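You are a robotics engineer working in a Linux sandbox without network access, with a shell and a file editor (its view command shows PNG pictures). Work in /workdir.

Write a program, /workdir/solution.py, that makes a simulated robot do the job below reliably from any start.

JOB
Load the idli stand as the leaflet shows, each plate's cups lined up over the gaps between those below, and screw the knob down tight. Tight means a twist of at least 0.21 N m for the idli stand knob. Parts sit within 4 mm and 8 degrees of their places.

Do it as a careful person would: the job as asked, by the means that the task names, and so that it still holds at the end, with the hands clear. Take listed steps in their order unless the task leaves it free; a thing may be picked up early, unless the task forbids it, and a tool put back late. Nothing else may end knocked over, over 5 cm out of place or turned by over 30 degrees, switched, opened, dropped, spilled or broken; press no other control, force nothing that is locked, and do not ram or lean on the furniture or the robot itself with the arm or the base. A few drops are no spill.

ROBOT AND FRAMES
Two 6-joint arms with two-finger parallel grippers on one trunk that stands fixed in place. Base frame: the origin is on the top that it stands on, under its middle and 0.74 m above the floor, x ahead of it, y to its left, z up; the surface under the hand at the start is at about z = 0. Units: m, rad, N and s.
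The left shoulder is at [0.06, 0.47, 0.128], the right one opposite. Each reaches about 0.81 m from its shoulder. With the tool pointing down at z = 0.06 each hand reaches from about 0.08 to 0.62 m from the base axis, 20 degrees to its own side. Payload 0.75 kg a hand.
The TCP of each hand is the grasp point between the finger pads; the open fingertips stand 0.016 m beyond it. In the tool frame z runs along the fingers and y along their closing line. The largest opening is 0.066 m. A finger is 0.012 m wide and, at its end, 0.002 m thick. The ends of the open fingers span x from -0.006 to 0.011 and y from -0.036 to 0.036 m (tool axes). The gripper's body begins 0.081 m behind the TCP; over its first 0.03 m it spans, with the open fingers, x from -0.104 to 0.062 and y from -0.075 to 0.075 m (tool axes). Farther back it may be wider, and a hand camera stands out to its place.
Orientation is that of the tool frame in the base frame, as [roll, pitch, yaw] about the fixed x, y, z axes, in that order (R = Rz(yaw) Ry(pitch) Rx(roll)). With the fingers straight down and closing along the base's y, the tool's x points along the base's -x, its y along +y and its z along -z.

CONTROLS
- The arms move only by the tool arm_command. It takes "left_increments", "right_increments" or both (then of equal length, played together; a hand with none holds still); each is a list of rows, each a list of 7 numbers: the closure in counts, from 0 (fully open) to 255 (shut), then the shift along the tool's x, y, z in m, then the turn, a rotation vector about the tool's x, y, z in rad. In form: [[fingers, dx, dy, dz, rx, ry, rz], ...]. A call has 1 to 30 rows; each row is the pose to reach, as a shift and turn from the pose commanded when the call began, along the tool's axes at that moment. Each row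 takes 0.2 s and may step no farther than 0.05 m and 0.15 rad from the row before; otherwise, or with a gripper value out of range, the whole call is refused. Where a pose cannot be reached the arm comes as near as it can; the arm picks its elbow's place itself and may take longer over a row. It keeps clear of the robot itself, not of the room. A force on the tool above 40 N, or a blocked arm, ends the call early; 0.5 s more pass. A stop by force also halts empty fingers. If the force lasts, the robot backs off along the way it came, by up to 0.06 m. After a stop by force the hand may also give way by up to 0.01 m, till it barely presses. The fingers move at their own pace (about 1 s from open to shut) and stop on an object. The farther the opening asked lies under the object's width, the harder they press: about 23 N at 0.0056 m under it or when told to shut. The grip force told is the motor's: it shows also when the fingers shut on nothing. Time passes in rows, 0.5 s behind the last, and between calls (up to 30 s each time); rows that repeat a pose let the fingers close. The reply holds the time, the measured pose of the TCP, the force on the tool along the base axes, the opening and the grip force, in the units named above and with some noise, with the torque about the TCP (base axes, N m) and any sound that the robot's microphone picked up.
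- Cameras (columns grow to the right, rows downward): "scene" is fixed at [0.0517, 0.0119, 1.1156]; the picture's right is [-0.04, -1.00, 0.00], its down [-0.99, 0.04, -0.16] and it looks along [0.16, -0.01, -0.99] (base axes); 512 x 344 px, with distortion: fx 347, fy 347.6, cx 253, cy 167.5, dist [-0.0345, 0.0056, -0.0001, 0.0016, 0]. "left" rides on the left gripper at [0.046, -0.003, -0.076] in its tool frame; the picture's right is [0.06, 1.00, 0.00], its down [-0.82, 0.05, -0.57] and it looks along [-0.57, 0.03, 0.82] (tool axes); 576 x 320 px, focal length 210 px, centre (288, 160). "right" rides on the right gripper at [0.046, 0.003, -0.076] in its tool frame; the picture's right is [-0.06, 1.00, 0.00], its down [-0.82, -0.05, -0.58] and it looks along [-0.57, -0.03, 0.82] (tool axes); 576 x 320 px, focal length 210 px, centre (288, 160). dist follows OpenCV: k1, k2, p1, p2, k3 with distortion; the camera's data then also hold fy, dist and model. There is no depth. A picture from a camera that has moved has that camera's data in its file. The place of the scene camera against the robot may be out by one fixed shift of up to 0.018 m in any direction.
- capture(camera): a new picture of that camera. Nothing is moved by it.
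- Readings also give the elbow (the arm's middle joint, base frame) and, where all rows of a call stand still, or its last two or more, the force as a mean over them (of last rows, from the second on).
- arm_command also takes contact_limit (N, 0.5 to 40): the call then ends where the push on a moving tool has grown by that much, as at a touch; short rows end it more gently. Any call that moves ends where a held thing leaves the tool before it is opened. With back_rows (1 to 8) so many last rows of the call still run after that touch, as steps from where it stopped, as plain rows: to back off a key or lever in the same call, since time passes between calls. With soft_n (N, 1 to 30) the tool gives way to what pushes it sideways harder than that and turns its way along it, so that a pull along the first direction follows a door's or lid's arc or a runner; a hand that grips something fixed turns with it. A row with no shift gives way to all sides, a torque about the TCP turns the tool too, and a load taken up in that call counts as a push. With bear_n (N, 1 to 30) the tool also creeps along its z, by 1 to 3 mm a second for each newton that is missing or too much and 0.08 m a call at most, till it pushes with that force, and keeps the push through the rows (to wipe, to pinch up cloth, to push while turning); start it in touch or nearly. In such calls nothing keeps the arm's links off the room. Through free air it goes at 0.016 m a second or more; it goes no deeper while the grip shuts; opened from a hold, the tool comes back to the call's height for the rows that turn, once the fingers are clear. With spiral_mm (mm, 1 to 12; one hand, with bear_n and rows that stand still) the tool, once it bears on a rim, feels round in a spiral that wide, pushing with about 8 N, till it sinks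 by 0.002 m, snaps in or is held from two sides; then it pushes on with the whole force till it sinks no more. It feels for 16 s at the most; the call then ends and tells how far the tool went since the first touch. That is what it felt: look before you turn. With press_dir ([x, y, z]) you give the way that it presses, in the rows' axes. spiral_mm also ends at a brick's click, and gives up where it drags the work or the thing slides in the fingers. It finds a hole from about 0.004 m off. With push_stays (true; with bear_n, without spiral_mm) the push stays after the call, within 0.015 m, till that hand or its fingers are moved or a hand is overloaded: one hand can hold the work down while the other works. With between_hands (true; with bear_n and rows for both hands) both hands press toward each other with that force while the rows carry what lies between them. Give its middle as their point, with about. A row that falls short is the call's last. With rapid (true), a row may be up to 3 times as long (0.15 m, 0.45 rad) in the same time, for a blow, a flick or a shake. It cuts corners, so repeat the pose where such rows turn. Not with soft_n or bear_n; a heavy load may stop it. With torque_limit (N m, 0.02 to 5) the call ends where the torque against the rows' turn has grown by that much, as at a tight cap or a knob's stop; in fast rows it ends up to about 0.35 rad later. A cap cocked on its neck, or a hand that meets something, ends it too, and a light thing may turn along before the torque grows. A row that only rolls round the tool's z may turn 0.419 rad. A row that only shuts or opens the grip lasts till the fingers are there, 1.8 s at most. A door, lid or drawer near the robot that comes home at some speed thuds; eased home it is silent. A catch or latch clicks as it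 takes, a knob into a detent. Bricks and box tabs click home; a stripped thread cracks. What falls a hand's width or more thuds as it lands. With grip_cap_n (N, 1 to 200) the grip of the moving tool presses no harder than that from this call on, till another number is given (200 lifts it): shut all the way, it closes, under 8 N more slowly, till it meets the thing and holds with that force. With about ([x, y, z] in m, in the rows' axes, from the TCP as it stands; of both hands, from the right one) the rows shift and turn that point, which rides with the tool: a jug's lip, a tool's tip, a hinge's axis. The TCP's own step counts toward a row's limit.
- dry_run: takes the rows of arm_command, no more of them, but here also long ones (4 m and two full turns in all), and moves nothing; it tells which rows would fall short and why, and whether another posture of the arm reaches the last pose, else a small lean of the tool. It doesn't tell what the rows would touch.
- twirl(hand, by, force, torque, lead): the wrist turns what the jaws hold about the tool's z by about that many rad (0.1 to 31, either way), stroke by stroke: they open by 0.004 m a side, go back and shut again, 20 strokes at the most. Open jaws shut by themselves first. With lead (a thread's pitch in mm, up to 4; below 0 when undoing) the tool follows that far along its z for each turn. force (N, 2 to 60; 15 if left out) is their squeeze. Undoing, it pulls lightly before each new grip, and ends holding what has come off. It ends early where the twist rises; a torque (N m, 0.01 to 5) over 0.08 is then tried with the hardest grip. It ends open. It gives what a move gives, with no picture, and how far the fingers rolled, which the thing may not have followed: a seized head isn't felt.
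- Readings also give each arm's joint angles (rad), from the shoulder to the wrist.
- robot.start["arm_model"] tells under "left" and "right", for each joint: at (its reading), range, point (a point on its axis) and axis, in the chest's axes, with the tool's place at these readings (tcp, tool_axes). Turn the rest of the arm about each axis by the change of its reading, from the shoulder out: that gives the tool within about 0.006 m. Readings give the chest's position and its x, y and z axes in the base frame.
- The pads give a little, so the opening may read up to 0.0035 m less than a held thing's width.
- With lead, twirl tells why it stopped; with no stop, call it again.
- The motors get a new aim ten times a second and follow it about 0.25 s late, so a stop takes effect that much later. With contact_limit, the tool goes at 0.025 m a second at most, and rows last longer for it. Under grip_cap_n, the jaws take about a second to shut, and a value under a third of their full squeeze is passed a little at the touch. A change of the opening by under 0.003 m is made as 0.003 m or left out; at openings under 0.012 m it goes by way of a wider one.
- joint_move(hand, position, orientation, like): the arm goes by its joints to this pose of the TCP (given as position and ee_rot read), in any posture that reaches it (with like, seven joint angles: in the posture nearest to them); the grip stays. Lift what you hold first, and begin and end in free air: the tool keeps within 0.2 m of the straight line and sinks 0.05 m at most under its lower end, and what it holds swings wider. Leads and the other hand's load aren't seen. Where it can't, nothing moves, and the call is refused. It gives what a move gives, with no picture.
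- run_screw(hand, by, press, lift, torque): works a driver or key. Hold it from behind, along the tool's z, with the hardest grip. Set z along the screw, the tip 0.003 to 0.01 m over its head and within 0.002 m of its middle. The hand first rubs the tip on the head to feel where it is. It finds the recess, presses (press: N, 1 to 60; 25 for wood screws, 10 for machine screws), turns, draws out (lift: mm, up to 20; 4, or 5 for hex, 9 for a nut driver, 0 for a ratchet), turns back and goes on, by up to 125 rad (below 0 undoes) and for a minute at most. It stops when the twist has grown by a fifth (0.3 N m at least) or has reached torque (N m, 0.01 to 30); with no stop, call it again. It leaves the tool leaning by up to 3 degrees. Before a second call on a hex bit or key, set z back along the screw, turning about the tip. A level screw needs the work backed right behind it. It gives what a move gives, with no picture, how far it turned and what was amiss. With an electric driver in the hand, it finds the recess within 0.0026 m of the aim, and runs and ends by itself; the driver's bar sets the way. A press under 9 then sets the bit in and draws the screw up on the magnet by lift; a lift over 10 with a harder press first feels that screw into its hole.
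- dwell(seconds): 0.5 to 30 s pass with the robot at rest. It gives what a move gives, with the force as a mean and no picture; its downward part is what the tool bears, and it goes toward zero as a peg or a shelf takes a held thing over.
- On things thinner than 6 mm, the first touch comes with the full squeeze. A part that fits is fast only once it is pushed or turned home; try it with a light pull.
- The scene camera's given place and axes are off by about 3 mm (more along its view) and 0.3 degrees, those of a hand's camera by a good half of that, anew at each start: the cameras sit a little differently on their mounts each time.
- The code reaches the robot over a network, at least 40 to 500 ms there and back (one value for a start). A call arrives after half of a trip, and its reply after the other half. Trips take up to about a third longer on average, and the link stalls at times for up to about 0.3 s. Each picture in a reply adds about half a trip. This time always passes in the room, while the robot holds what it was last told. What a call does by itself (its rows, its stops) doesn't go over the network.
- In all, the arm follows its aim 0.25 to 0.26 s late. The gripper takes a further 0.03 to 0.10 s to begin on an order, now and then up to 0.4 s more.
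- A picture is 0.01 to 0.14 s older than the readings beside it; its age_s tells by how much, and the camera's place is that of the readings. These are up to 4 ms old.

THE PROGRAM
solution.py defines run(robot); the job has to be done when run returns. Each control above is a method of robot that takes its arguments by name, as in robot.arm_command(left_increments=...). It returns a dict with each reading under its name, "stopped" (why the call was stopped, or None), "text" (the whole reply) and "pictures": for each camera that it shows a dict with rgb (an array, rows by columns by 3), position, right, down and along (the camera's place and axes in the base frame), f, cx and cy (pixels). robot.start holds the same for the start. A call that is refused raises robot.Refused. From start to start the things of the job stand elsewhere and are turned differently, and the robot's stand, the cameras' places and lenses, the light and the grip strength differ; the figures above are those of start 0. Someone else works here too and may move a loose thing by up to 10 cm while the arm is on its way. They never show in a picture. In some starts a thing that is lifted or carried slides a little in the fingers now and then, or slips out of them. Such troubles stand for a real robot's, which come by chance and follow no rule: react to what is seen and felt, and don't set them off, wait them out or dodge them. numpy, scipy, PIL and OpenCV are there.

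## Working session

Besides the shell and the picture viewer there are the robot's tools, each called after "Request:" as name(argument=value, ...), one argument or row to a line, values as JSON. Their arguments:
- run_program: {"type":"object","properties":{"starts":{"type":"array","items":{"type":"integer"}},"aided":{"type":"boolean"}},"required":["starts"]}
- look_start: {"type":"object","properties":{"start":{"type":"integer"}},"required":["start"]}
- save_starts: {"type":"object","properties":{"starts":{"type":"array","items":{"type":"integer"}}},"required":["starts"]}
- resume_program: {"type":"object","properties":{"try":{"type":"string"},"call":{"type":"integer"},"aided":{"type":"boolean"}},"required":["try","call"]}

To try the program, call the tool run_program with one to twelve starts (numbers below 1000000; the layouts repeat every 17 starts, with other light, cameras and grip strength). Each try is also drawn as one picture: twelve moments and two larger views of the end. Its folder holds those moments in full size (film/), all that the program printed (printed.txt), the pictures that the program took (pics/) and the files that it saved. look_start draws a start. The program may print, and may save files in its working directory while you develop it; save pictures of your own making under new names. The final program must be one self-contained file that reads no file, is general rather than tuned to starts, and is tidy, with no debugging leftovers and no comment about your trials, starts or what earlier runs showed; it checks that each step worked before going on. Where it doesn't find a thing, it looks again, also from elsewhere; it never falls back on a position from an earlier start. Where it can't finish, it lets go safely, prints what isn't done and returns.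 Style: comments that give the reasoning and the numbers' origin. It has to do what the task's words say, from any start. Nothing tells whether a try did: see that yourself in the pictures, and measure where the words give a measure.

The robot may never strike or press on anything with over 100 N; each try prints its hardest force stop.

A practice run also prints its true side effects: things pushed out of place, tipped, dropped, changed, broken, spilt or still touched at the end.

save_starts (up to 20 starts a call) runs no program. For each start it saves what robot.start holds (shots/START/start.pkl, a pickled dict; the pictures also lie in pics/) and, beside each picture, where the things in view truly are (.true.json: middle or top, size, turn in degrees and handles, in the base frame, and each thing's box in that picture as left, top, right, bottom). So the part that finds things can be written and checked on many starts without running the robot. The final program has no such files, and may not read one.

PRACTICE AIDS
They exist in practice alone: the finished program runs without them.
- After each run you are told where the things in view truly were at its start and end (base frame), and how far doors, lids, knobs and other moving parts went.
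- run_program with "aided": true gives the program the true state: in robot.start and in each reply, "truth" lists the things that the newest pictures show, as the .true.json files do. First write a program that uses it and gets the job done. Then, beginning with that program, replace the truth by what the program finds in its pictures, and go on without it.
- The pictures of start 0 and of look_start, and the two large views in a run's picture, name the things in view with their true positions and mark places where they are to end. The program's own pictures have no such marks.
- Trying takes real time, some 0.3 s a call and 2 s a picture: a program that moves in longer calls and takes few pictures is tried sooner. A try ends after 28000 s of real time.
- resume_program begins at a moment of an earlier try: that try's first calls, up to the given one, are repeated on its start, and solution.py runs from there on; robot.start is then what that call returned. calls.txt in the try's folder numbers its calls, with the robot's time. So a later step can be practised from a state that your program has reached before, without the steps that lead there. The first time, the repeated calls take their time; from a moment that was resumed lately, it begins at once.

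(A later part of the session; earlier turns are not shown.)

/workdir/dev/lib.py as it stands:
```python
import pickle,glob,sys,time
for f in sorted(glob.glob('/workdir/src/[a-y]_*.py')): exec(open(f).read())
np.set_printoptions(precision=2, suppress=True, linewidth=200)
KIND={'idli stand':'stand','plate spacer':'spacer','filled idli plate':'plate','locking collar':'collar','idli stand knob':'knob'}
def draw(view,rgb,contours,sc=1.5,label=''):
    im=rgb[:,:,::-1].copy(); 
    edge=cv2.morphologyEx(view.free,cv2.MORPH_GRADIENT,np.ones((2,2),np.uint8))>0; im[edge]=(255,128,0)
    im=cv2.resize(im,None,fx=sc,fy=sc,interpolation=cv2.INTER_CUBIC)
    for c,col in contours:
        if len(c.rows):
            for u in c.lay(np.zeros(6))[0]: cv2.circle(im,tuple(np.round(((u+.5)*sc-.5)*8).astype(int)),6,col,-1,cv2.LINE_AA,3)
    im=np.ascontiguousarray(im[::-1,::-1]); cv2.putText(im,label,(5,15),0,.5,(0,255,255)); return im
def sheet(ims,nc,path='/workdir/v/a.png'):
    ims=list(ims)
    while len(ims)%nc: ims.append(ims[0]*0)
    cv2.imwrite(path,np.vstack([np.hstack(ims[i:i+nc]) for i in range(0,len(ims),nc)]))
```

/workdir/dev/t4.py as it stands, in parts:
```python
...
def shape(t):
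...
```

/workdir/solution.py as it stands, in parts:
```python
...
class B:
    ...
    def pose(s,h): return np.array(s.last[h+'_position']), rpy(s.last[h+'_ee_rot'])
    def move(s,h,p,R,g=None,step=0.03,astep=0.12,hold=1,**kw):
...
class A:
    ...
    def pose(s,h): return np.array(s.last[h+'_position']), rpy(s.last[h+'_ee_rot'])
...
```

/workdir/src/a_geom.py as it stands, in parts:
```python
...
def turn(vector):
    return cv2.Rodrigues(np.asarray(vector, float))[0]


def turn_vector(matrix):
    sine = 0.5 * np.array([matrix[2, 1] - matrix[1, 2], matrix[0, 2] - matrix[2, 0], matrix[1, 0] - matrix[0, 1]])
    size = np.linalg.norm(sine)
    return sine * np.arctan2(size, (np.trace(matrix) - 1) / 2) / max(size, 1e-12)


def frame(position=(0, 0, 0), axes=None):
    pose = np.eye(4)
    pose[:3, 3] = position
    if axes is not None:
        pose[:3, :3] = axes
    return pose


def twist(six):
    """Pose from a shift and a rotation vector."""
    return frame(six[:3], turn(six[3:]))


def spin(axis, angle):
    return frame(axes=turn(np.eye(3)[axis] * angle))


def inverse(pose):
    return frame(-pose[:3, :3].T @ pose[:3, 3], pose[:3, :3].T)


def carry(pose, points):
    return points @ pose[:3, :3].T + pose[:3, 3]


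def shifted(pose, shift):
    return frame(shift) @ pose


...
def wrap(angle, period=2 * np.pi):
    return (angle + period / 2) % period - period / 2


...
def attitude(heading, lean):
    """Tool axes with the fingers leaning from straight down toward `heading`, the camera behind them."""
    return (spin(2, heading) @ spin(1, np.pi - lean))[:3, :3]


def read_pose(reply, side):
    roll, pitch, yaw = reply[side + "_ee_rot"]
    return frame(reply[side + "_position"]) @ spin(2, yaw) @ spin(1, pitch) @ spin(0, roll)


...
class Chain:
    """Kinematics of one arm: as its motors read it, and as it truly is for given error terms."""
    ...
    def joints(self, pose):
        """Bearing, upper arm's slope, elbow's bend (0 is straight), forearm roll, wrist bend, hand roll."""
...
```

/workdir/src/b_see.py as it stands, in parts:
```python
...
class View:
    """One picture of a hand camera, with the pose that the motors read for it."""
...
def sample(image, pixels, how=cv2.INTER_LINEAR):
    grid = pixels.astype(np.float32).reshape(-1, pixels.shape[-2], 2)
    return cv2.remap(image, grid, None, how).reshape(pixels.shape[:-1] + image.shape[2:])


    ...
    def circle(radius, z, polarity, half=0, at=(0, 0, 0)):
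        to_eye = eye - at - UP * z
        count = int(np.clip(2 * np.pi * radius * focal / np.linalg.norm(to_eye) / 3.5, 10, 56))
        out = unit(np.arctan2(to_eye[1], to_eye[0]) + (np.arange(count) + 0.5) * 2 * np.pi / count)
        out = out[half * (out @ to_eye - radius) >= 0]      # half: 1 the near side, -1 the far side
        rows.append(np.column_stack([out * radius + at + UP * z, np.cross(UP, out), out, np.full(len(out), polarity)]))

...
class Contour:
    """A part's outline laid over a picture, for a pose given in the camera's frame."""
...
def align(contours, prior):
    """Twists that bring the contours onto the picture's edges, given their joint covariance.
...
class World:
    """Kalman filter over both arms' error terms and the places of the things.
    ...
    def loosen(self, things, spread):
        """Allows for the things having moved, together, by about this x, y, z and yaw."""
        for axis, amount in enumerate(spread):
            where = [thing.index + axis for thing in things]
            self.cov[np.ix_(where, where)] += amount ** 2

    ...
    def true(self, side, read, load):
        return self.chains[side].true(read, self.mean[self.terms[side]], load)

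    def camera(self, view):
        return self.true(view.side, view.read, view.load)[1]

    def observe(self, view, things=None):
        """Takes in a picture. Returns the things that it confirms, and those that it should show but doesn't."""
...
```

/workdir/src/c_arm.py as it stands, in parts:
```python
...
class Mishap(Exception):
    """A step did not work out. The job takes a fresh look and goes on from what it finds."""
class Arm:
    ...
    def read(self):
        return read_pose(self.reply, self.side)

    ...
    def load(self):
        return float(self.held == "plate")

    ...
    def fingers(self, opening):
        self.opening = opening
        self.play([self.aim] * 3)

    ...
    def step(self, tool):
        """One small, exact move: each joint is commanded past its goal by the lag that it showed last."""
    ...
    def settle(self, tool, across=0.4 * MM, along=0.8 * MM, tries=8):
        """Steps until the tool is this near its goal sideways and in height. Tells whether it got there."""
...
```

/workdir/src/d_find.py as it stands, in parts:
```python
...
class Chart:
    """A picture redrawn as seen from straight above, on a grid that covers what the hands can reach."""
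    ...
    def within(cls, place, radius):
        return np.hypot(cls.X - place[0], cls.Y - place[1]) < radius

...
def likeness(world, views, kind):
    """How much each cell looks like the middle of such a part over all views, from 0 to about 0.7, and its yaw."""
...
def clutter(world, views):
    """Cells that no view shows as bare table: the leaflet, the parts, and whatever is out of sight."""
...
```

View /workdir/v/a.png

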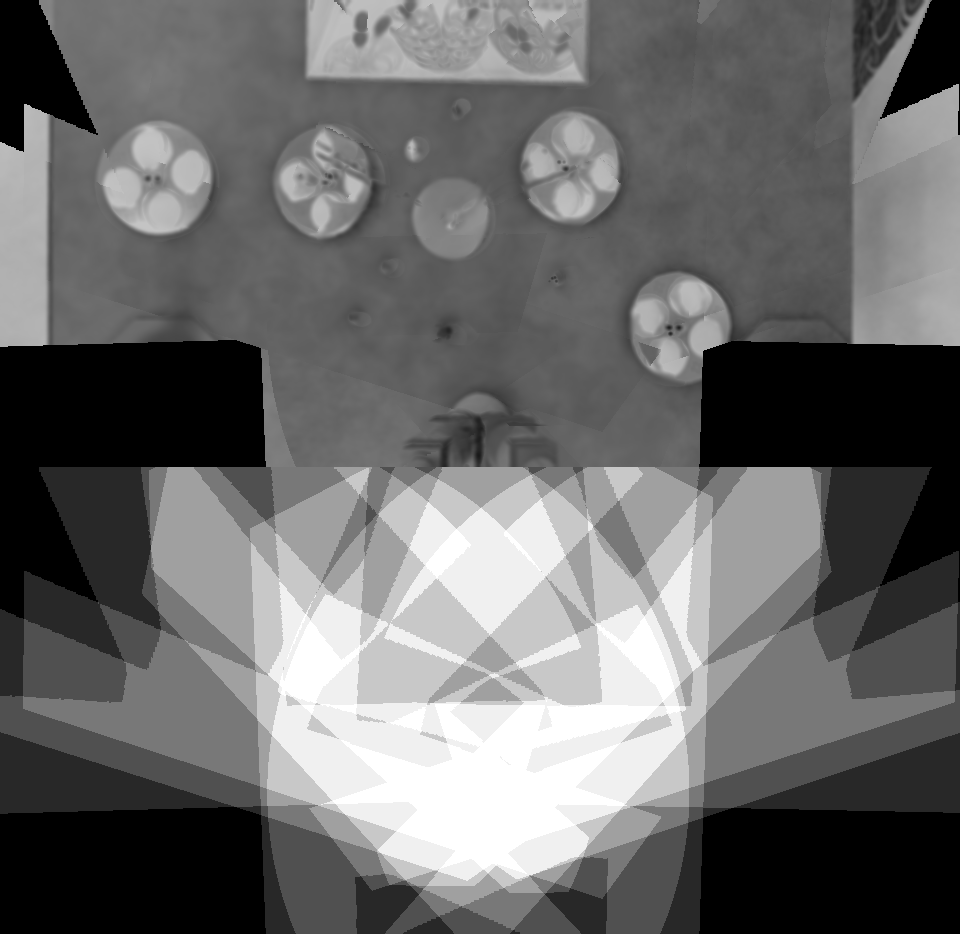

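```bash
cd /workdir; df -h . | tail -1; ls runs/006_start0 runs/006_start0/pics | head -20; head -5 runs/006_start0/calls.txt; python - <<'E'
import glob,json
for s in range(17):
    T={}
    for f in glob.glob(f'shots/{s}/pics/*.true.json'):
        d=json.load(open(f)); d=d['things'] if isinstance(d,dict) else d
        for t in d:
            if t['name']=='idli stand': T[0]=t['yaw']
    print(T[0],end=' ')
E
```

```text
/dev/vda        252G  1.6G   80G   2% /
runs/006_start0:
calls.txt
film
film.png
fit.pkl
log.pkl
pics
printed.txt
solution.py
start.pkl
tr.pkl

runs/006_start0/pics:
000_left.json
000_left.png
000_right.json
000_right.png
000_scene.json
000_scene.png
007_scene.json
1 1.3 s arm_command
2 5.7 s arm_command
3 6.9 s arm_command
4 12.9 s arm_command
5 13.2 s capture
-92.0 86.0 -90.0 -90.0 -83.0 -93.0 171.0 -99.0 -91.0 -165.0 -83.0 -88.0 -89.0 -90.0 -84.0 -95.0 -99.0 
```

```bash
cd /workdir; cat > src/e_plan.py <<'E'


# ----------------------------------------------------------------- planning
ORDER = ("spacer", "plate") * 4 + ("collar", "knob")     # as the leaflet shows
# Height of each part's frame on the loaded stand. A plate's hub begins 11 mm above the bottom of its cups.
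HUB_FROM, BOSS, LEVEL = 11 * MM, 10 * MM, 33 * MM
SEATS = [BOSS + k // 2 * LEVEL + k % 2 * (HEIGHT["spacer"] - HUB_FROM) for k in range(9)] + [151 * MM]
# Leaning by 32 degrees, the hand's body passes the rod and its camera still clears a plate's rim.
LEAN = 32 * DEG
FINGERTIP = np.array([7.5, 0, 16]) * MM     # the corner that is lowest in such a lean
GRIP_WIDTH = {"spacer": 19 * MM, "plate": 20 * MM, "collar": 28.4 * MM, "knob": 32 * MM}
PLAY = 14 * MM          # by so much the fingers stand wider than the part that they go round
CRUISE = 0.225          # TCP height at which a plate clears the rod even when the arm sags by 2 cm


def grasp(kind, place, heading, lean):
    """The tool pose that holds a part standing at `place`: 2.5 mm over the table or the batter."""
    if not lean:     # the knob, by its lobes, with the tool's z on its axis
        return frame(place + UP * 19 * MM, attitude(heading, 0))
    axes = attitude(heading, lean)
    return frame(place + UP * (2.5 * MM + SHEET * (kind == "plate")) - axes @ FINGERTIP, axes)


def aloft(tool):
    # An upright hand has less reach at that height, and carries only the short knob.
    height = CRUISE - 0.02 * (tool[2, 2] < -0.99)
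    return shifted(tool, UP * max(height - tool[2, 3], 0))


def hand_points(opening):
    """Points throughout the hand in the tool frame, from the stated spans and from pictures of it."""
    def box(*spans):
        ticks = [np.linspace(low, high, int((high - low) / 15) + 2) for low, high in spans]
        return np.stack(np.meshgrid(*ticks), -1).reshape(-1, 3) * MM

    body = [box((-35, 25), (-75, 75), (-120, -81)),      # the fingers' rail
            box((35, 62), (-15, 15), (-95, -70)),        # the camera
            box((-104, -64), (-25, 25), (-140, -96)),    # the housing opposite it
            box((-35, 35), (-35, 35), (-240, -120))]     # motor and wrist
    finger = np.vstack([box((-4.5 - 0.17 * back, 8 + 0.32 * back), (0, 3 + 0.25 * back), (16 - back, 16 - back))
                        for back in range(0, 81, 8)]) + [0, opening / 2, 0]
    return np.vstack(body + [finger, finger * [1, -1, 1]])


def ease(chain, tool):
    """1 where the arm takes this pose with room to spare, 0 at a joint's limit or a singular posture."""
    _, slope, elbow, roll, bend, hand = chain.joints(tool)
    return min(1.0, (elbow - 0.2) / 0.6, (2.85 - elbow) / 0.3, (1.35 - slope) / 0.2, (bend - 0.25) / 0.25,
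               (2.1 - bend) / 0.2, (2.3 - abs(roll)) / 0.5, (2.8 - abs(hand)) / 0.5)


class Room:
    """What the hands must keep clear of: upright columns, and the leaflet."""

    def __init__(self, world, bright, loose, stand, level):
        """`loose` lie on the table, and the stand bears the first `level` parts."""
        self.bright = bright
        columns = [(0, 0, 0.055, 0.05), (0, 0, 0.04, 1.0)]      # the mast of the scene camera, and its foot
        for chain in world.chains.values():
            columns += [(*chain.shoulder[:2], 0.085, 0.09), (*chain.shoulder[:2], 0.07, 0.19)]
        for thing in loose:
            x, y, z = world.place(thing)
            columns += ([(x, y, RADIUS["plate"], z + SHEET), (x, y, HUB_RADIUS, z + HEIGHT["plate"])]
                        if thing.kind == "plate" else [(x, y, RADIUS[thing.kind], z + HEIGHT[thing.kind])])
        if stand:
            x, y, _ = world.place(stand)
            columns += [(x, y, THREAD_RADIUS, HEIGHT["stand"]), (x, y, RADIUS["stand"], FOOT)]
            columns += [(x, y, RADIUS["plate"], SEATS[k] + SHEET) for k in range(level) if ORDER[k] == "plate"]
        self.columns = np.array(columns)

    def clearance(self, points):
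        sideways = np.linalg.norm(points[:, None, :2] - self.columns[:, :2], axis=2) - self.columns[:, 2]
        cells = (points[None, :, :2] - Chart.place(0)[:2]) / Chart.PITCH
        cells = np.clip(cells, 0, np.array(Chart.X.shape[::-1]) - 1)
        # The leaflet leans back by half its height; a little less is assumed.
        leaflet = sample(self.bright, cells)[0] + 0.4 * points[:, 2]
        return min(np.maximum(sideways, points[:, 2:] - self.columns[:, 3]).min(), leaflet.min())

    def merit(self, chain, tool, kind):
        """Above 0 if the hand can come straight down to this pose with its fingers round such a part; 1 at best."""
        merit = min(ease(chain, shifted(tool, UP * rise)) for rise in (0, 0.06, aloft(tool)[2, 3] - tool[2, 3]))
        if merit <= 0:
            return merit
        # 6 mm for what the hand strays on its way down; beyond 26 mm more room is no gain.
        return min(merit, (self.clearance(carry(tool, HAND[kind])) - 6 * MM) / (20 * MM))


HAND = {kind: hand_points(width + PLAY) for kind, width in GRIP_WIDTH.items()}
E
cat > src/f_job.py <<'E'


# ------------------------------------------------------------------ the job
class Job:
    # Where a hand looks from: x, y toward its own side, z, heading toward its own side, lean (m, degrees).
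    OUTLOOKS = [(0.20, 0.42, 0.30, -20, 0), (0.30, 0.42, 0.30, 0, -20), (0.30, 0.20, 0.30, -20, -20),
                (0.20, 0.20, 0.30, -50, 0), (0.15, 0.20, 0.28, -90, -15), (0.25, 0.25, 0.26, -45, 15)]

    def __init__(self, robot):
        self.robot = robot
        self.world = World({side: Chain(robot.start, side) for side in ("left", "right")})
        self.arms = [Arm(robot, side, self.world) for side in self.world.chains]
        self.stand = None
        self.stack = []          # the parts on the rod, from below
        self.bright = None       # distance from the leaflet, on the chart's grid

    # ---- looking
    def loose(self, kind=None):
        return [thing for thing in self.world.things
                if thing is not self.stand and thing not in self.stack and kind in (None, thing.kind)]

    def showing(self):
        """The stand and what no plate covers on it."""
        top = max([k for k, thing in enumerate(self.stack) if thing.kind == "plate"], default=0)
        return [self.stand] * bool(self.stand) + self.stack[top:]

    def look(self, arm):
        """Takes a picture and learns from it. Returns it, the things confirmed and those missed."""
        view = arm.look()
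        from_world = inverse(self.world.camera(view))
        view.blinds += [(from_world @ self.world.pose(thing) @ frame(UP * SHEET), RADIUS["plate"] + 2 * MM)
                        for thing in self.stack if thing.kind == "plate"]
        return (view, *self.world.observe(view, self.loose() + self.showing()))

    def room(self, level, without=None):
        return Room(self.world, self.bright, [thing for thing in self.loose() if thing is not without], self.stand, level)

    def park(self, arm):
        """Up, and out to the arm's own side, with the lean unchanged so that a plate stays level."""
        tool, sign = arm.tool, np.sign(arm.chain.shoulder[1])
        bearing = np.arctan2(*(tool[:3, 3] - arm.chain.shoulder)[1::-1])
        rest = frame([0.30, sign * 0.56, 0.26], turn(UP * (sign * 20 * DEG - bearing)) @ tool[:3, :3])
        arm.move(aloft(tool))
        arm.move(rest, polar=True)

    def survey(self):
        world, views = self.world, []
        for arm in self.arms:
            self.park(arm)
        for arm in self.arms:
            sign = np.sign(arm.chain.shoulder[1])
            for x, y, z, heading, lean in self.OUTLOOKS:
                arm.move(frame([x, sign * y, z], attitude(sign * heading * DEG, lean * DEG)), polar=True)
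                views.append(self.look(arm)[0])
                self.find("plate", views[-1:])
            self.park(arm)
        for kind in ("stand", "knob", "collar", "spacer"):
            self.find(kind, views)
        bright = clutter(world, views)
        bright = np.isfinite(bright) & (bright > 1.35)
        for thing in world.things:
            bright[Chart.within(world.place(thing), RADIUS[thing.kind] + 0.02)] = False
        bright = cv2.morphologyEx(bright.astype(np.uint8), cv2.MORPH_OPEN, np.ones((9, 9), np.uint8))
        self.bright = Chart.PITCH * (cv2.distanceTransform(1 - bright, cv2.DIST_L2, 5)
                                     - cv2.distanceTransform(bright, cv2.DIST_L2, 5))

    def find(self, kind, views):
        world = self.world
        wanted = max(ORDER.count(kind), 1)
        if len(world.all(kind)) >= wanted:
            return
        score, yaw = likeness(world, views, kind)
        for thing in world.things:
            score[Chart.within(world.place(thing), 0.8 * (RADIUS[thing.kind] + RADIUS[kind]))] = 0
        while len(world.all(kind)) < wanted and score.max() > 0.38:
            cell = score.argmax()
            score[Chart.within(Chart.place(cell), 1.6 * RADIUS[kind])] = 0
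            spread = [0.02, 0.02, 0.1 * MM, 0.08] if kind == "plate" else [3 * MM, 3 * MM, 0.1 * MM, 0.0]
            thing = world.add(kind, [*Chart.place(cell), yaw.flat[cell]], spread)
            if not sum(len(world.observe(view, [thing])[0]) for view in views):
                world.things.remove(thing)
            elif kind == "stand":
                self.stand = thing

    # ---- choosing
    def plate_yaws(self, level):
        """The yaws that put a plate's cups over the gaps below. The lowest plate is set square to the robot."""
        first = self.world.yaw(self.stack[level - 2]) + QUARTER / 2 if level > 1 else 0.0
        return first + np.arange(4) * QUARTER

    def best_mount(self, arm, level, grip):
        """The best pose at the rod's tip for the part held as `grip` (in the tool frame), and its merit."""
        room, options = self.room(0), []
        room.columns = room.columns[:-2]
        for yaw in self.plate_yaws(level) if ORDER[level] == "plate" else np.arange(72) * 5 * DEG:
            part = frame(self.world.place(self.stand) * [1, 1, 0] + UP * SEATS[level], turn(UP * yaw))
            tool = part @ inverse(grip)
            # Among equals, the posture with the wrist least turned.
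            merit = room.merit(arm.chain, tool, ORDER[level]) - 0.01 * abs(arm.chain.joints(tool)[5])
            options.append((merit, part))
        return max(options, key=lambda option: option[0])

    def best_grasp(self, thing, level, place=None):
        """Merit, arm and heading of the best way to take this thing as the part of that level."""
        place = self.world.place(thing) if place is None else place
        room, lean, options = self.room(level, thing), LEAN * (thing.kind != "knob"), []
        for arm in self.arms:
            onward = None
            for heading in np.arange(48) * 7.5 * DEG:
                tool = grasp(thing.kind, place, heading, lean)
                merit = room.merit(arm.chain, tool, thing.kind)
                if merit > 0:
                    if onward is None or thing.kind == "plate":
                        onward = self.best_mount(arm, level, inverse(tool) @ frame(place, turn(UP * self.world.yaw(thing))))[0]
                    merit = min(merit, onward) + 0.1 * (merit + onward)
                options.append((merit - 0.01 * abs(arm.chain.joints(tool)[5]), arm, heading))
        return max(options, key=lambda option: option[0])

    # ---- handling
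    def confirm(self, arm, thing):
        if thing not in self.look(arm)[1]:
            raise Mishap(f"the {thing.kind} is not where it was seen")

    def check_grip(self, arm):
        """Fits the held part's outline anew, since it may have slid. Returns the picture's findings."""
        if arm.width < GRIP_WIDTH[arm.held] - 9 * MM:
            raise Mishap(f"the {arm.held} is not in the fingers")
        view, seen, missed = self.look(arm)
        view.blinds = []
        for spread in (1.0, 0.5):
            contour = Contour(view, arm.held, arm.grip)
            motion, _ = align([contour], np.diag(np.repeat([1.2 * MM, 0.02], 3) * spread) ** 2)
            arm.grip = arm.grip @ twist(motion)
        return seen, missed

    def pick(self, arm, thing, heading, lean):
        world = self.world

        def above(rise):
            return grasp(thing.kind, world.place(thing) + UP * rise, heading, lean)

        for other in self.arms:
            if other is not arm:
                self.park(other)
        arm.opening = Arm.FULL_OPENING
        arm.move(aloft(arm.tool))
        arm.move(aloft(above(0)), polar=True)
        arm.move(above(0.045))
        self.confirm(arm, thing)
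        arm.opening = GRIP_WIDTH[thing.kind] + PLAY
        arm.settle(above(0.022), 1.5 * MM, 3 * MM)
        arm.step(above(0.010))
        self.confirm(arm, thing)
        arm.step(above(0.004))
        if not arm.settle(above(0)):
            raise Mishap(f"the fingers did not get round the {thing.kind}")
        arm.fingers(0.0)
        if abs(arm.width + 2 * MM - GRIP_WIDTH[thing.kind]) > 6 * MM:
            raise Mishap(f"the fingers did not close on the {thing.kind}")
        arm.held, arm.grip = thing.kind, inverse(arm.camera) @ world.pose(thing)
        world.things.remove(thing)
        tool = shifted(arm.tool, UP * 0.012)
        arm.step(tool)
        # A plate must rise clear of those on the stand.
        away = (tool[:3, 3] - world.place(self.stand)) * [1, 1, 0]
        extra = max(0.2 / np.linalg.norm(away) - 1, 0) * (thing.kind == "plate")
        tool = shifted(tool, away * extra + UP * 0.03)
        arm.move(tool)
        self.check_grip(arm)
        arm.move(aloft(tool))

    def holding(self, arm, part):
        """The tool pose that gives the held part this pose."""
        return part @ inverse(arm.grip) @ inverse(arm.camera) @ arm.tool

    def mount(self, arm):
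        world, level = self.world, len(self.stack)
        kind = ORDER[level]
        _, seated = self.best_mount(arm, level, inverse(arm.tool) @ arm.camera @ arm.grip)
        over = HEIGHT["stand"] - HUB_FROM * (kind == "plate")     # where the bore meets the rod's tip

        def at(height):
            return self.holding(arm, frame([*world.place(self.stand)[:2], height], seated[:3, :3]))

        top = aloft(at(over))
        back = top[:3, :3] @ [1, 0, 0] * [1, 1, 0]
        arm.move(shifted(top, back / np.linalg.norm(back) * 0.11 * (1 if kind != "knob" else 0.5)), polar=True)
        self.check_grip(arm)
        arm.move(top)
        arm.settle(at(over + 12 * MM), 1.5 * MM, 3 * MM)
        self.check_grip(arm)
        arm.settle(at(over + 4 * MM))
        if kind == "knob":
            return self.screw(arm, at, over)
        seat = SEATS[level] + (8 * MM if level == 0 else 1 * MM)
        heights = [h for h in over - np.array([-1, 2, 5, 8, 12, *range(20, 160, 10)]) * MM if h > seat + 4 * MM]
        for height in heights + [seat + 3 * MM, seat]:
            for _ in range(3):
                arm.step(at(height))
                if (arm.tool - at(height))[2, 3] < 1.5 * MM:
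                    break
            else:
                raise Mishap(f"the {kind} did not go down the rod")
        yaw = np.arctan2(*(arm.camera @ arm.grip)[1::-1, 0])
        arm.held = None
        arm.fingers(GRIP_WIDTH[kind] + PLAY)
        world.loosen([self.stand] + self.stack, [1.5 * MM, 1.5 * MM, 0, 0.01])
        thing = world.add(kind, [*world.place(self.stand)[:2], SEATS[level], yaw], [0.4 * MM, 0.4 * MM, 1.5 * MM, 0.03], self.stand)
        self.stack.append(thing)
        self.stand.bare_from = SEATS[level] + HEIGHT[kind]
        tool = arm.tool
        arm.move(shifted(tool, UP * 0.025))
        arm.fingers(Arm.FULL_OPENING)
        self.look(arm)
        arm.move(aloft(tool))
        arm.move(shifted(aloft(tool), back / np.linalg.norm(back) * 0.08))
        self.look(arm)

    def screw(self, arm, at, over):
        pass

    def work(self):
        self.survey()
        while len(self.stack) < len(ORDER):
            level = len(self.stack)
            things = sorted(self.loose(ORDER[level]),
                            key=lambda thing: np.linalg.norm(self.world.place(thing) - self.world.place(self.stand)))
            merit, arm, heading = self.best_grasp(things[0], level)
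            self.pick(arm, things[0], heading, LEAN * (ORDER[level] != "knob"))
            self.mount(arm)
E
cat > dev/wrap.py <<'E'


# ======================================================================== development wrapper
import pickle, time, traceback, os
np.set_printoptions(precision=2, suppress=True, linewidth=220)
KIND={'idli stand':'stand','plate spacer':'spacer','filled idli plate':'plate','locking collar':'collar','idli stand knob':'knob'}
LOG=open('trace.txt','w'); REC=[]; ST={'n':0,'pic':0,'t':0,'truth':[]}
def L(*a): print(f"[{ST['n']} {ST['t']:.0f}]",*a,file=LOG,flush=True)
class Proxy:
    def __init__(s,r): s.r=r; s.start=r.start; s.Refused=r.Refused; REC.append(('start',{},r.start))
    def __getattr__(s,name):
        def call(**kw):
            ST['n']+=1
            try: out=getattr(s.r,name)(**kw)
            except s.r.Refused as e:
                L('REFUSED',name,e); REC.append((name,kw,str(e))); raise
            ST['t']=out.get('time',ST['t'])
            if out.get('truth'): ST['truth']=out['truth']
            o=dict(out)
            if o.get('pictures'): o['pictures']={c:{**p,'rgb':cv2.imencode('.png',p['rgb'])[1]} for c,p in o['pictures'].items()}
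            REC.append((name,kw,o))
            if out.get('stopped') or name in('twirl',) or 'sound' in out.get('text','').lower() or 'heard' in out.get('text','').lower(): L('TEXT',name,out['text'].replace('\n',' | ')[:900])
            return out
        return call
def hook(cls,name,after=None,before=None):
    f=getattr(cls,name)
    def g(*a,**k):
        if before: before(*a,**k)
        r=f(*a,**k)
        if after: after(r,*a,**k)
        return r
    setattr(cls,name,g)
def F(arm): return np.array(arm.reply[arm.side+'_contact_force'])
def _step(r,arm,tool): t=arm.tool; L('  step',arm.side[0],'z %.1f'%(tool[2,3]*1e3),'miss',(t-tool)[:3,3]*1e3,turn_vector(t[:3,:3]@tool[:3,:3].T)/DEG,'F',F(arm),'w %.1f'%(arm.width*1e3))
hook(Arm,'step',_step)
hook(Arm,'move',lambda r,arm,*t,**k: L(' move',arm.side[0],t[-1][:3,3]*1e3,'miss',(arm.tool-t[-1])[:3,3]*1e3,'q',arm.chain.joints(arm.read)))
hook(Arm,'fingers',lambda r,arm,o: L(' fingers',arm.side[0],o,'w %.1f'%(arm.width*1e3),'f',arm.reply[arm.side+'_finger_force']))
def overlay(view,rgb,cs,label,sc=1.5):
    im=cv2.resize(rgb[:,:,::-1],None,fx=sc,fy=sc,interpolation=cv2.INTER_CUBIC)
    for c,col in cs:
        if len(c.rows):
            for u in c.lay(np.zeros(6))[0]: cv2.circle(im,tuple(int(x) for x in np.round(((u+.5)*sc-.5)*8)),5,col,-1,cv2.LINE_AA,3)
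    im=np.ascontiguousarray(im[::-1,::-1]); cv2.putText(im,label,(5,18),0,.6,(0,255,255),2); return im
_vi=View.__init__
def _view(s,picture,*a,**k): _vi(s,picture,*a,**k); s.rgb=picture['rgb']; s.n=ST['n']; ST['view']=s
View.__init__=_view
os.makedirs('ov',exist_ok=True)
_look=Job.look
def look(job,arm,*a,**k):
    t0=arm.tool; p0=job.world.place(job.stand) if job.stand else np.zeros(3)
    view,seen,miss=_look(job,arm,*a,**k); W=job.world; t1=arm.tool; cam=W.camera(view)
    p1=W.place(job.stand) if job.stand else np.zeros(3)
    L(' look',arm.side[0],'dtool',(t1-t0)[:3,3]*1e3,turn_vector(t1[:3,:3]@t0[:3,:3].T)/DEG,'drel',((t1-t0)[:2,3]-(p1-p0)[:2])*1e3,'seen',' '.join(t.kind[:2]+'*'*(t in job.stack) for t in seen),'missed',' '.join(t.kind[:2]+'*'*(t in job.stack) for t in miss))
    view.ov=[(Contour(view,t.kind,inverse(cam)@W.pose(t),t.bare_from),(0,255,0) if t in seen else (0,0,255)) for t in seen+miss]
    cv2.imwrite(f'ov/{view.n:04d}.jpg',overlay(view,view.rgb,view.ov,f'{view.n} {arm.side} L{len(job.stack)}'))
    return view,seen,miss
Job.look=look
_cg=Job.check_grip
def cg(job,arm,*a,**k):
    g0=arm.grip
    try: return _cg(job,arm,*a,**k)
    finally:
        if arm.held:
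            view=ST['view']; c=Contour(view,arm.held,arm.grip); d=inverse(g0)@arm.grip
            align([c],np.eye(6)*1e-12); inh=inverse(arm.tool)@arm.camera@arm.grip
            L(' grip',arm.held,'d',d[:3,3]*1e3,turn_vector(d[:3,:3])/DEG,'support %.2f n %d'%(c.support,len(c.rows)),'in tool',inh[:3,3]*1e3,'axis',inh[:3,2],'w %.1f'%(arm.width*1e3))
            cv2.imwrite(f'ov/{view.n:04d}.jpg',overlay(view,view.rgb,getattr(view,'ov',[])+[(c,(255,0,255))],f'{view.n} {arm.side} L{len(job.stack)} grip'))
Job.check_grip=cg
def state(job):
    W=job.world
    L('STATE',' | '.join(f"{t.kind}{'*'*(t in job.stack)} {W.place(t)*1e3} {W.yaw(t)/DEG%90:.1f}" for t in W.things))
    if ST['truth']: L('TRUTH',' | '.join(f"{KIND[t['name']]} {t['centre'][:2]} {t['foot_top_z']} y{t['yaw']%90} t{t['tilt']}" for t in ST['truth'] if t['name'] in KIND))
for n in ('survey','mount'): hook(Job,n,lambda r,job,*a,**k: state(job),lambda job,*a,n=n,**k: L(n.upper(),len(job.stack)))
hook(Job,'pick',None,lambda job,arm,thing,heading,*a,**k: L('PICK',arm.side,thing.kind,job.world.place(thing)*1e3,'heading %.0f'%(heading/DEG)))
hook(Job,'best_grasp',lambda r,job,thing,level,*a,**k: L('best_grasp',thing.kind,level,'%.2f'%r[0],r[1].side,'%.0f'%(r[2]/DEG)))
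hook(Mishap,'__init__',lambda r,s,*a: L('MISHAP',*a))
_run=globals().get('run') or (lambda robot: Job(robot).work())
def run(robot):
    t0=time.time()
    try: _run(Proxy(robot))
    except Exception: L(traceback.format_exc()); print(traceback.format_exc()[-600:])
    L('END real %.0f cpu %.0f'%(time.time()-t0,time.process_time())); pickle.dump(REC,open('rec.pkl','wb'))
    print('calls',ST['n'],'t',ST['t'])
E
cat > dev/build.sh <<'E'
#!/bin/bash
# build.sh [extra files...]: dev build; build.sh final: clean build
cd /workdir
if [ "$1" = final ]; then cat src/[0a-y]_*.py > solution.py; else cat src/[0a-y]_*.py "$@" dev/wrap.py > solution.py; fi
python -m py_compile solution.py && wc -l solution.py
E
cat > dev/ov.py <<'E'
import sys,glob,cv2,numpy as np
run=sys.argv[1]; lo,hi=int(sys.argv[2]),int(sys.argv[3]); nc=int(sys.argv[4]) if len(sys.argv)>4 else 2
fs=[f for f in sorted(glob.glob(f'/workdir/runs/{run}/ov/*.jpg')) if lo<=int(f[-8:-4])<=hi]
ims=[cv2.imread(f) for f in fs]; sc=min(1,1730/nc/ims[0].shape[1])
ims=[cv2.resize(i,None,fx=sc,fy=sc,interpolation=cv2.INTER_AREA) for i in ims]
while len(ims)%nc: ims.append(ims[0]*0)
cv2.imwrite('/workdir/v/a.png',np.vstack([np.hstack(ims[i:i+nc]) for i in range(0,len(ims),nc)])); print(len(fs))
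E
chmod +x dev/build.sh; dev/build.sh
```

```text
1042 solution.py
```

Request:
run_program(
  starts=[16],
  aided=true,
)

```text
start 16: the program ran to its end; ended at 101 s after 60 calls; force stops 0; side effects: none; picture: runs/007_start16/film.png
truly, at the start (base frame, m): idli stand middle [0.322, -0.003, 0.081], turned -99.0 degrees; plate spacer middle [0.242, 0.121, 0.009], turned 31.0 degrees; filled idli plate middle [0.4, 0.189, 0.014], turned -87.0 degrees; plate spacer middle [0.2, 0.18, 0.009], turned 110.0 degrees; filled idli plate middle [0.382, -0.206, 0.014], turned -106.0 degrees; plate spacer middle [0.445, -0.053, 0.009], turned 11.0 degrees; filled idli plate middle [0.22, 0.333, 0.014], turned -67.0 degrees; plate spacer middle [0.183, 0.092, 0.009], turned -110.0 degrees; filled idli plate middle [0.173, -0.296, 0.014], turned -98.0 degrees; locking collar middle [0.154, -0.057, 0.005], turned 0.0 degrees; idli stand knob middle [0.205, -0.143, 0.013], turned -94.0 degrees; idli stand leaflet middle [0.609, -0.01, 0.133], turned -90.0 degrees
truly, at the end (base frame, m): idli stand middle [0.322, -0.003, 0.081], turned -99.0 degrees; plate spacer middle [0.242, 0.121, 0.009], turned 31.0 degrees; filled idli plate middle [0.4, 0.189, 0.014], turned -87.0 degrees; plate spacer middle [0.2, 0.18, 0.009], turned 110.0 degrees; filled idli plate middle [0.382, -0.206, 0.014], turned -106.0 degrees; plate spacer middle [0.445, -0.053, 0.009], turned 11.0 degrees; filled idli plate middle [0.22, 0.333, 0.014], turned -67.0 degrees; plate spacer middle [0.183, 0.092, 0.009], turned -110.0 degrees; filled idli plate middle [0.173, -0.296, 0.014], turned -98.0 degrees; locking collar middle [0.154, -0.057, 0.005], turned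 0.0 degrees; idli stand knob middle [0.205, -0.143, 0.013], turned -94.0 degrees; idli stand leaflet middle [0.609, -0.01, 0.133], turned -90.0 degrees
~~^^^^^^^^^^^^^^
  File "solution.py", line 1036, in <lambda>
    _run=globals().get('run') or (lambda robot: Job(robot).work())
                                                ~~~~~~~~~~~~~~~^^
  File "solution.py", line 958, in work
    self.pick(arm, things[0], heading, LEAN * (ORDER[level] != "knob"))
    ~~~~~~~~~^^^^^^^^^^^^^^^^^^^^^^^^^^^^^^^^^^^^^^^^^^^^^^^^^^^^^^^^^^
  File "solution.py", line 988, in g
    r=f(*a,**k)
  File "solution.py", line 885, in pick
    raise Mishap(f"the fingers did not get round the {thing.kind}")
<run_path>.Mishap: the fingers did not get round the spacer

calls 60 t 100.6
```

```bash
cd /workdir; cut -c1-330 runs/007_start16/trace.txt | head -90; cat runs/007_start16/calls.txt | head -8
```

```text
[2 2] SURVEY 0
[3 3]  move l [323.  146.1 264.7] miss [ 0.   0.4 -1.3] q [-0.89  0.42  0.96  0.    1.78 -0.89]
[4 8]  move l [300. 560. 260.] miss [ 3.8  0.2 -5.8] q [ 0.35 -0.11  1.6   0.    1.68 -0.88]
[5 9]  move r [ 363.7 -207.5  215.1] miss [-0.6 -0.3 -1.5] q [ 0.71  0.35  1.23 -0.    1.58  0.72]
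[6 14]  move r [ 300. -560.  260.] miss [ 5.2 -1.6 -5.9] q [-0.35 -0.1   1.6  -0.    1.68  0.71]
[7 19]  move l [200. 420. 300.] miss [ 3.  -1.2 -2.5] q [-0.34 -0.44  1.7   0.    1.9  -0.  ]
[8 19]  look l dtool [0. 0. 0.] [0. 0. 0.] drel [0. 0.] seen  missed 
[9 21]  move l [300. 420. 300.] miss [-0.4  -0.13 -2.68] q [-0.16  0.06  1.35 -0.07  2.08 -0.18]
[10 21]  look l dtool [ 5.39  0.14 -2.68] [ 0.97 -0.96  1.44] drel [5.39 0.14] seen pl missed 
[11 25]  move l [300. 200. 300.] miss [ 1.85  1.58 -4.29] q [-0.76  0.45  0.85 -0.18  2.17 -0.46]
[12 25]  look l dtool [-3.56  0.01  3.96] [ 1.08 -0.68  3.66] drel [-3.56  0.01] seen pl missed 
[13 28]  move l [200. 200. 300.] miss [ 2.42 -3.58 -8.83] q [-1.08  0.07  1.32 -0.02  1.8  -0.12]
[14 28]  look l dtool [-0.05 -0.33  0.52] [-0.19  0.06  0.05] drel [-0.05 -0.33] seen pl pl missed 
[15 30]  move l [150. 200. 280.] miss [ 0.95 -0.32 -0.34] q [-1.28  0.12  1.32  0.06  1.96  0.39]
[16 30]  look l dtool [0.06 0.04 0.34] [ 0.06 -0.38  0.15] drel [0.06 0.04] seen pl pl missed 
[17 34]  move l [250. 250. 260.] miss [ 0.95 -2.12 -6.26] q [-0.87 -0.17  1.69  0.01  1.4   0.02]
[18 34]  look l dtool [ 0.12  0.34 -0.93] [0.23 0.27 0.22] drel [0.12 0.34] seen pl missed 
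[19 35]  move l [251.08 248.22 252.8 ] miss [-0.1  0.2 -0.2] q [-0.87 -0.17  1.69  0.01  1.4   0.02]
[20 39]  move l [300. 560. 260.] miss [ 3.07  0.25 -5.09] q [ 0.35 -0.27  1.75  0.01  1.46  0.03]
[21 43]  move r [ 200. -420.  300.] miss [ 3.6  1.3 -1.7] q [ 0.34 -0.44  1.69 -0.    1.9  -0.  ]
[22 43]  look r dtool [0. 0. 0.] [0. 0. 0.] drel [0. 0.] seen  missed 
[23 46]  move r [ 300. -420.  300.] miss [-0.69 -0.43 -2.99] q [0.17 0.06 1.36 0.03 2.09 0.19]
[24 46]  look r dtool [0. 0. 0.] [0. 0. 0.] drel [0. 0.] seen  missed pl
[25 49]  move r [ 300. -200.  300.] miss [ 0.17 -0.99 -3.91] q [0.77 0.46 0.86 0.14 2.16 0.5 ]
[26 49]  look r dtool [ 4.19  7.08 -6.75] [ 0.68 -0.52 -1.25] drel [4.19 7.08] seen pl missed 
[27 52]  move r [ 200. -200.  300.] miss [  2.44   4.75 -10.8 ] q [ 1.1   0.07  1.32 -0.04  1.82  0.22]
[28 52]  look r dtool [-0.18 -1.52 -0.46] [-0.03 -0.02 -0.38] drel [-0.18 -1.52] seen pl pl pl missed 
[29 55]  move r [ 150. -200.  280.] miss [ 0.71  0.   -2.67] q [ 1.3   0.13  1.32 -0.11  1.99 -0.31]
[30 55]  look r dtool [ 0.36  0.09 -0.1 ] [0.02 0.14 0.05] drel [0.36 0.09] seen pl pl missed 
[31 58]  move r [ 250. -250.  260.] miss [ 0.67  2.   -7.52] q [ 0.88 -0.17  1.69 -0.06  1.43  0.07]
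[32 58]  look r dtool [ 0.25 -0.13 -0.04] [-0.02 -0.1   0.05] drel [ 0.25 -0.13] seen pl missed 
[33 59]  move r [ 250.92 -248.13  252.44] miss [-0.1  -0.29 -0.92] q [ 0.88 -0.17  1.69 -0.06  1.43  0.08]
[34 63]  move r [ 300. -560.  260.] miss [ 3.55  0.58 -5.15] q [-0.32 -0.27  1.76 -0.06  1.48  0.07]
[34 63] STATE plate [220.96 334.     0.  ] 23.0 | plate [402.36 191.25  -0.01] 3.1 | plate [ 177.97 -295.76    0.  ] 82.0 | plate [ 387.17 -204.07   -0.01] 74.7 | stand [325.27  -0.94   0.02] 0.0 | knob [ 209.36 -140.54    0.01] 0.0 | collar [157.55 -55.45   0.  ] 0.0 | spacer [202.42 181.83  -0.  ] 0.0 | spacer [185.88  93.96  
[34 63] TRUTH stand [0.322, -0.003] [0.0, 0.162] y81.0 t0 | spacer [0.242, 0.121] [0.0, 0.017] y31.0 t0 | plate [0.4, 0.189] [0.0, 0.027] y3.0 t0 | spacer [0.2, 0.18] [0.0, 0.017] y20.0 t0 | plate [0.382, -0.206] [0.0, 0.027] y74.0 t0 | spacer [0.445, -0.053] [0.0, 0.017] y11.0 t0 | plate [0.22, 0.333] [0.0, 0.027] y23.0 t0 | sp
[34 63] best_grasp spacer 0 1.18 right 68
[34 63] PICK right spacer [448.83 -50.04  -0.  ] heading 68
[35 68]  move l [301.18 563.68 256.26] miss [-1.39 -0.7  -1.91] q [ 0.35 -0.27  1.76  0.01  1.46  0.02]
[36 69]  move l [300. 560. 260.] miss [-1.29  1.29 -5.89] q [ 0.35 -0.27  1.76  0.    1.47  0.04]
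[37 70]  move r [ 302.85 -559.06  254.09] miss [-1.19 -0.23 -0.19] q [-0.33 -0.27  1.76 -0.06  1.48  0.07]
[39 79]  move r [448.02 -51.99 225.  ] miss [ 0.33 -3.04 -7.71] q [ 0.75  0.61  0.93  0.21  1.15 -0.5 ]
[40 81]  move r [448.02 -51.99  65.04] miss [-0.14 -1.12 -2.36] q [ 0.75  0.72  1.28  0.33  0.7  -0.68]
[41 81]  look r dtool [ 0.22 -0.15 -0.79] [-0.07  0.02 -0.01] drel [ 0.21 -0.16] seen sp missed 
[42 82]   step r z 42.0 miss [ -2.65  -1.5  -11.28] [-0.91  0.68 -0.01] F [3.7 2.8 6.1] w 32.9
[43 84]   step r z 42.0 miss [ -3.72  -1.48 -11.8 ] [-0.9   1.05  0.07] F [-1.4 -0.3 -4. ] w 32.9
[44 85]   step r z 42.0 miss [-1.1  -0.85 -8.14] [-0.57  0.79  0.36] F [-2.  -0.4 -8.8] w 32.9
[45 86]   step r z 42.0 miss [ 1.3  -1.49 -4.78] [-0.56 -0.03 -0.09] F [15.7 13.2 -4.8] w 32.9
[46 87]   step r z 42.0 miss [-0.45 -0.2  -4.37] [-0.28  0.4  -0.09] F [14.5 14.  -6.5] w 32.9
[47 88]   step r z 42.0 miss [-1.12  0.09 -4.37] [-0.14  0.62 -0.18] F [ 8.3  8.9 -5.1] w 32.9
[48 89]   step r z 42.0 miss [-0.65 -0.02 -4.36] [-0.19  0.32 -0.24] F [15.1 13.6 -4.3] w 32.9
[49 90]   step r z 42.0 miss [-1.83 -0.87 -4.5 ] [-0.4   0.58  0.28] F [-0.8  0.1 -8. ] w 32.9
[50 91]   step r z 30.0 miss [-1.23 -1.68 -1.13] [-0.17  0.18  0.01] F [-0.9  0.   5.3] w 32.9
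[51 91]  look r dtool [-0.08 -0.13 -0.06] [-0.    0.01 -0.02] drel [-0.08 -0.13] seen sp missed 
[52 92]   step r z 24.0 miss [-0.3  -1.32 -1.63] [-0.1   0.13 -0.05] F [-2.4 -3.2  4.7] w 32.9
[53 93]   step r z 20.0 miss [-0.9  -0.58 -1.26] [-0.3   0.26  0.03] F [-10.4  -9.9   6.2] w 32.9
[54 94]   step r z 20.0 miss [-0.54  1.49  0.21] [ 0.24 -0.06  0.01] F [ 3.4  3.2 -4.8] w 32.9
[55 96]   step r z 20.0 miss [0.96 0.87 0.91] [ 0.32 -0.03 -0.24] F [-4.  -2.2 -6.7] w 32.9
[56 96]   step r z 20.0 miss [1.44 0.48 1.31] [ 0.23 -0.1  -0.18] F [11.7 11.3 -3.7] w 32.9
[57 98]   step r z 20.0 miss [0.77 0.67 1.41] [ 0.24 -0.23  0.26] F [10.8 10.6 -5.1] w 32.9
[58 99]   step r z 20.0 miss [-0.78 -1.64 -1.36] [-0.33 -0.13  0.27] F [ 0.3 -1.7  7.8] w 32.9
[59 100]   step r z 20.0 miss [-0.84 -0.86 -1.35] [-0.06  0.27 -0.15] F [-11.2  -9.8   3.7] w 32.9
[60 101]   step r z 20.0 miss [-0.89 -0.72 -1.45] [-0.23  0.12 -0.03] F [-8.7 -9.7  3.9] w 32.9
[60 101] MISHAP the fingers did not get round the spacer
[60 101] Traceback (most recent call last):
  File "solution.py", line 1039, in run
    try: _run(Proxy(robot))
         ~~~~^^^^^^^^^^^^^^
  File "solution.py", line 1036, in <lambda>
    _run=globals().get('run') or (lambda robot: Job(robot).work())
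                                                ~~~~~~~~~~~~~~~^^
  File "solution.py", line 958, in work
    self.pick(arm, things[0], heading, LEAN * (ORDER[level] != "knob"))
    ~~~~~~~~~^^^^^^^^^^^^^^^^^^^^^^^^^^^^^^^^^^^^^^^^^^^^^^^^^^^^^^^^^^
  File "solution.py", line 988, in g
    r=f(*a,**k)
  File "solution.py", line 885, in pick
    raise Mishap(f"the fingers did not get round the {thing.kind}")
<run_path>.Mishap: the fingers did not get round the spacer

[60 101] END real 46 cpu 7
1 0.8 s joint_move
2 1.6 s joint_move
3 2.6 s arm_command
4 8.4 s arm_command
5 9.3 s arm_command
6 14.3 s arm_command
7 18.7 s arm_command
8 18.8 s capture
```

```bash
cd /workdir; cat > dev/jt.py <<'E'
exec(open('dev/lib.py').read())
np.set_printoptions(precision=1, suppress=True, linewidth=220,formatter={'float':lambda x:'%6.1f'%x})
R=pickle.load(open(f'runs/{sys.argv[1]}/rec.pkl','rb')); st=R[0][2]; lo,hi=int(sys.argv[2]),int(sys.argv[3])
ch={s:Chain(st,s) for s in('left','right')}; aim={s:read_pose(st,s) for s in ch}; last={s:ch[s].joints(aim[s]) for s in ch}; lc=dict(last)
for n,(name,kw,r) in enumerate(R):
    if name=='joint_move': aim[kw['hand']]=frame(kw['position'])@spin(2,kw['orientation'][2])@spin(1,kw['orientation'][1])@spin(0,kw['orientation'][0])
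    if name=='arm_command':
        s=[k for k in kw if 'incr' in k][0].split('_')[0]; rows=kw[s+'_increments']
        aim[s]=aim[s]@twist(np.array(rows[-1][1:])); c=ch[s].joints(aim[s]); q=ch[s].joints(read_pose(r,s))
        if lo<=n<=hi: print(n,s[0],len(rows),'%.1f'%r['time'],'dcmd',(c-lc[s])*1e3,'dq',(q-last[s])*1e3,'lag',(c-q)*1e3)
        last[s]=q; lc[s]=c
E
python dev/jt.py 007_start16 36 61
```

```text
36 l 2 69.4 dcmd [  -9.9   -7.0   -7.5   -2.6   14.1   12.5] dq [  -0.7    0.5   -0.9   -5.2    9.3   18.6] lag [  -7.9   -6.5  -12.8    2.0    2.9   -4.0]
37 r 2 70.4 dcmd [   8.4   20.0    0.5   -2.3   -3.3    4.2] dq [  -3.5   -3.0    2.7    1.5    1.1   -2.6] lag [   3.5    3.0   -2.7   -1.5   -1.1    2.6]
38 r 30 77.0 dcmd [1037.4  843.4 -787.9  258.2 -336.9 -553.5] dq [1039.0  849.4 -775.6  248.5 -337.9 -544.2] lag [   1.8   -3.0  -15.0    8.2   -0.0   -6.7]
39 r 5 78.6 dcmd [  37.7   36.8  -50.3   11.0    6.1  -17.1] dq [  35.8   36.9  -50.4   17.1    5.6  -25.7] lag [   3.7   -3.1  -14.9    2.1    0.5    1.9]
40 r 9 81.0 dcmd [  -1.7  110.9  365.9  120.0 -455.8 -184.8] dq [   0.7  111.5  350.1  119.6 -450.1 -181.1] lag [   1.3   -3.8    0.9    2.5   -5.2   -1.7]
42 r 4 82.5 dcmd [   2.2   45.9   30.0   34.7  -58.7  -41.2] dq [   4.3   45.3   32.1   27.1  -64.1  -33.7] lag [  -0.7   -3.1   -1.3   10.1    0.2   -9.3]
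43 r 3 83.7 dcmd [  -4.0  -26.0  -10.0    6.1    8.0   -5.3] dq [  -0.3    0.7   -0.1    5.9    5.0   -3.4] lag [  -4.4  -29.8  -11.2   10.2    3.2  -11.2]
44 r 3 85.0 dcmd [  -2.4  -16.8   -6.2    0.0   -3.8   -1.9] dq [  -4.2   -0.8   -9.7    6.3    6.4  -11.7] lag [  -2.6  -45.7   -7.7    3.9   -7.1   -1.3]
45 r 2 86.0 dcmd [   3.7   -9.2    9.9  -14.1   -7.3   15.2] dq [   0.6   -7.0    2.0  -17.2   -9.9   15.4] lag [   0.5  -48.0    0.2    7.1   -4.5   -1.6]
46 r 2 86.9 dcmd [   1.2   -0.0    1.5   14.2   10.2   -5.3] dq [   1.4   -0.5    0.0   10.6    3.6   -2.7] lag [   0.3  -47.5    1.7   10.7    2.2   -4.2]
47 r 2 87.9 dcmd [  -0.0    0.0    1.5    0.0   -7.6   -2.8] dq [   0.2   -0.4    1.0    5.1    0.6   -0.6] lag [   0.1  -47.1    2.2    5.6   -6.1   -6.4]
48 r 2 88.9 dcmd [  -0.0   -0.0    0.0   -3.2   -1.6   -2.2] dq [   0.8   -0.8    1.8   -5.3   -5.3    3.0] lag [  -0.7  -46.3    0.4    7.7   -2.4  -11.7]
49 r 2 89.9 dcmd [  -3.0    0.0   -9.4    3.6    8.3   -5.3] dq [  -1.6   -0.8   -0.1    4.4    9.9  -10.9] lag [  -2.2  -45.5   -8.9    6.9   -4.0   -6.0]
50 r 4 91.3 dcmd [  -0.0   55.5   20.3   13.9  -32.1  -15.6] dq [  -0.6   10.4   16.7   14.9  -33.9  -17.5] lag [  -1.6   -0.5   -5.4    5.8   -2.2   -4.2]
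52 r 2 92.4 dcmd [   2.7   13.1   -7.3    8.1  -12.9   -9.4] dq [  -0.7   13.5    0.8   10.6  -14.5  -12.4] lag [   1.8   -0.9  -13.5    3.4   -0.6   -1.2]
53 r 2 93.3 dcmd [   1.5    6.5   -1.7    4.0   -7.2   -4.6] dq [   2.1    7.9   -2.0   -1.0   -2.2    0.5] lag [   1.3   -2.2  -13.2    8.4   -5.6   -6.3]
54 r 3 94.5 dcmd [  -0.0  -38.1    0.0    5.0   -5.1   -5.1] dq [   1.7   -0.9    0.4   10.3   -9.1   -7.7] lag [  -0.3  -39.5  -13.6    3.1   -1.6   -3.7]
55 r 2 95.5 dcmd [  -4.0   -0.0    0.0   -0.7    1.7    4.7] dq [  -2.7    0.1   -2.6   -0.4    1.5    2.9] lag [  -1.7  -39.6  -11.0    2.8   -1.4   -1.9]
56 r 2 96.5 dcmd [  -0.0   -0.0    8.1   -4.9    2.6   -0.0] dq [  -0.8   -0.4   -1.1   -2.9    1.7    0.3] lag [  -0.9  -39.2   -1.8    0.9   -0.5   -2.2]
57 r 2 97.5 dcmd [   3.5   -0.0    3.6   -2.0    0.9   -2.1] dq [   0.2   -0.9    1.7    4.9    0.1  -11.9] lag [   2.4  -38.2    0.1   -6.0    0.2    7.5]
58 r 3 98.7 dcmd [   1.1   36.8    1.9   -6.9    0.8    1.8] dq [   0.7   -0.8    8.3  -10.6   -1.0    6.8] lag [   2.8   -0.6   -6.3   -2.3    2.0    2.6]
59 r 2 99.6 dcmd [  -0.0    1.6  -13.3    9.1    1.8    4.5] dq [  -0.1    1.7   -2.4    6.0    1.6    5.6] lag [   2.9   -0.7  -17.2    0.8    2.2    1.5]
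60 r 2 100.6 dcmd [  -0.0   -0.0   -1.8   -5.3   -0.0    5.0] dq [   1.3    0.4   -1.0   -6.3    0.2    2.9] lag [   1.6   -1.1  -18.0    1.7    2.0    3.5]
```

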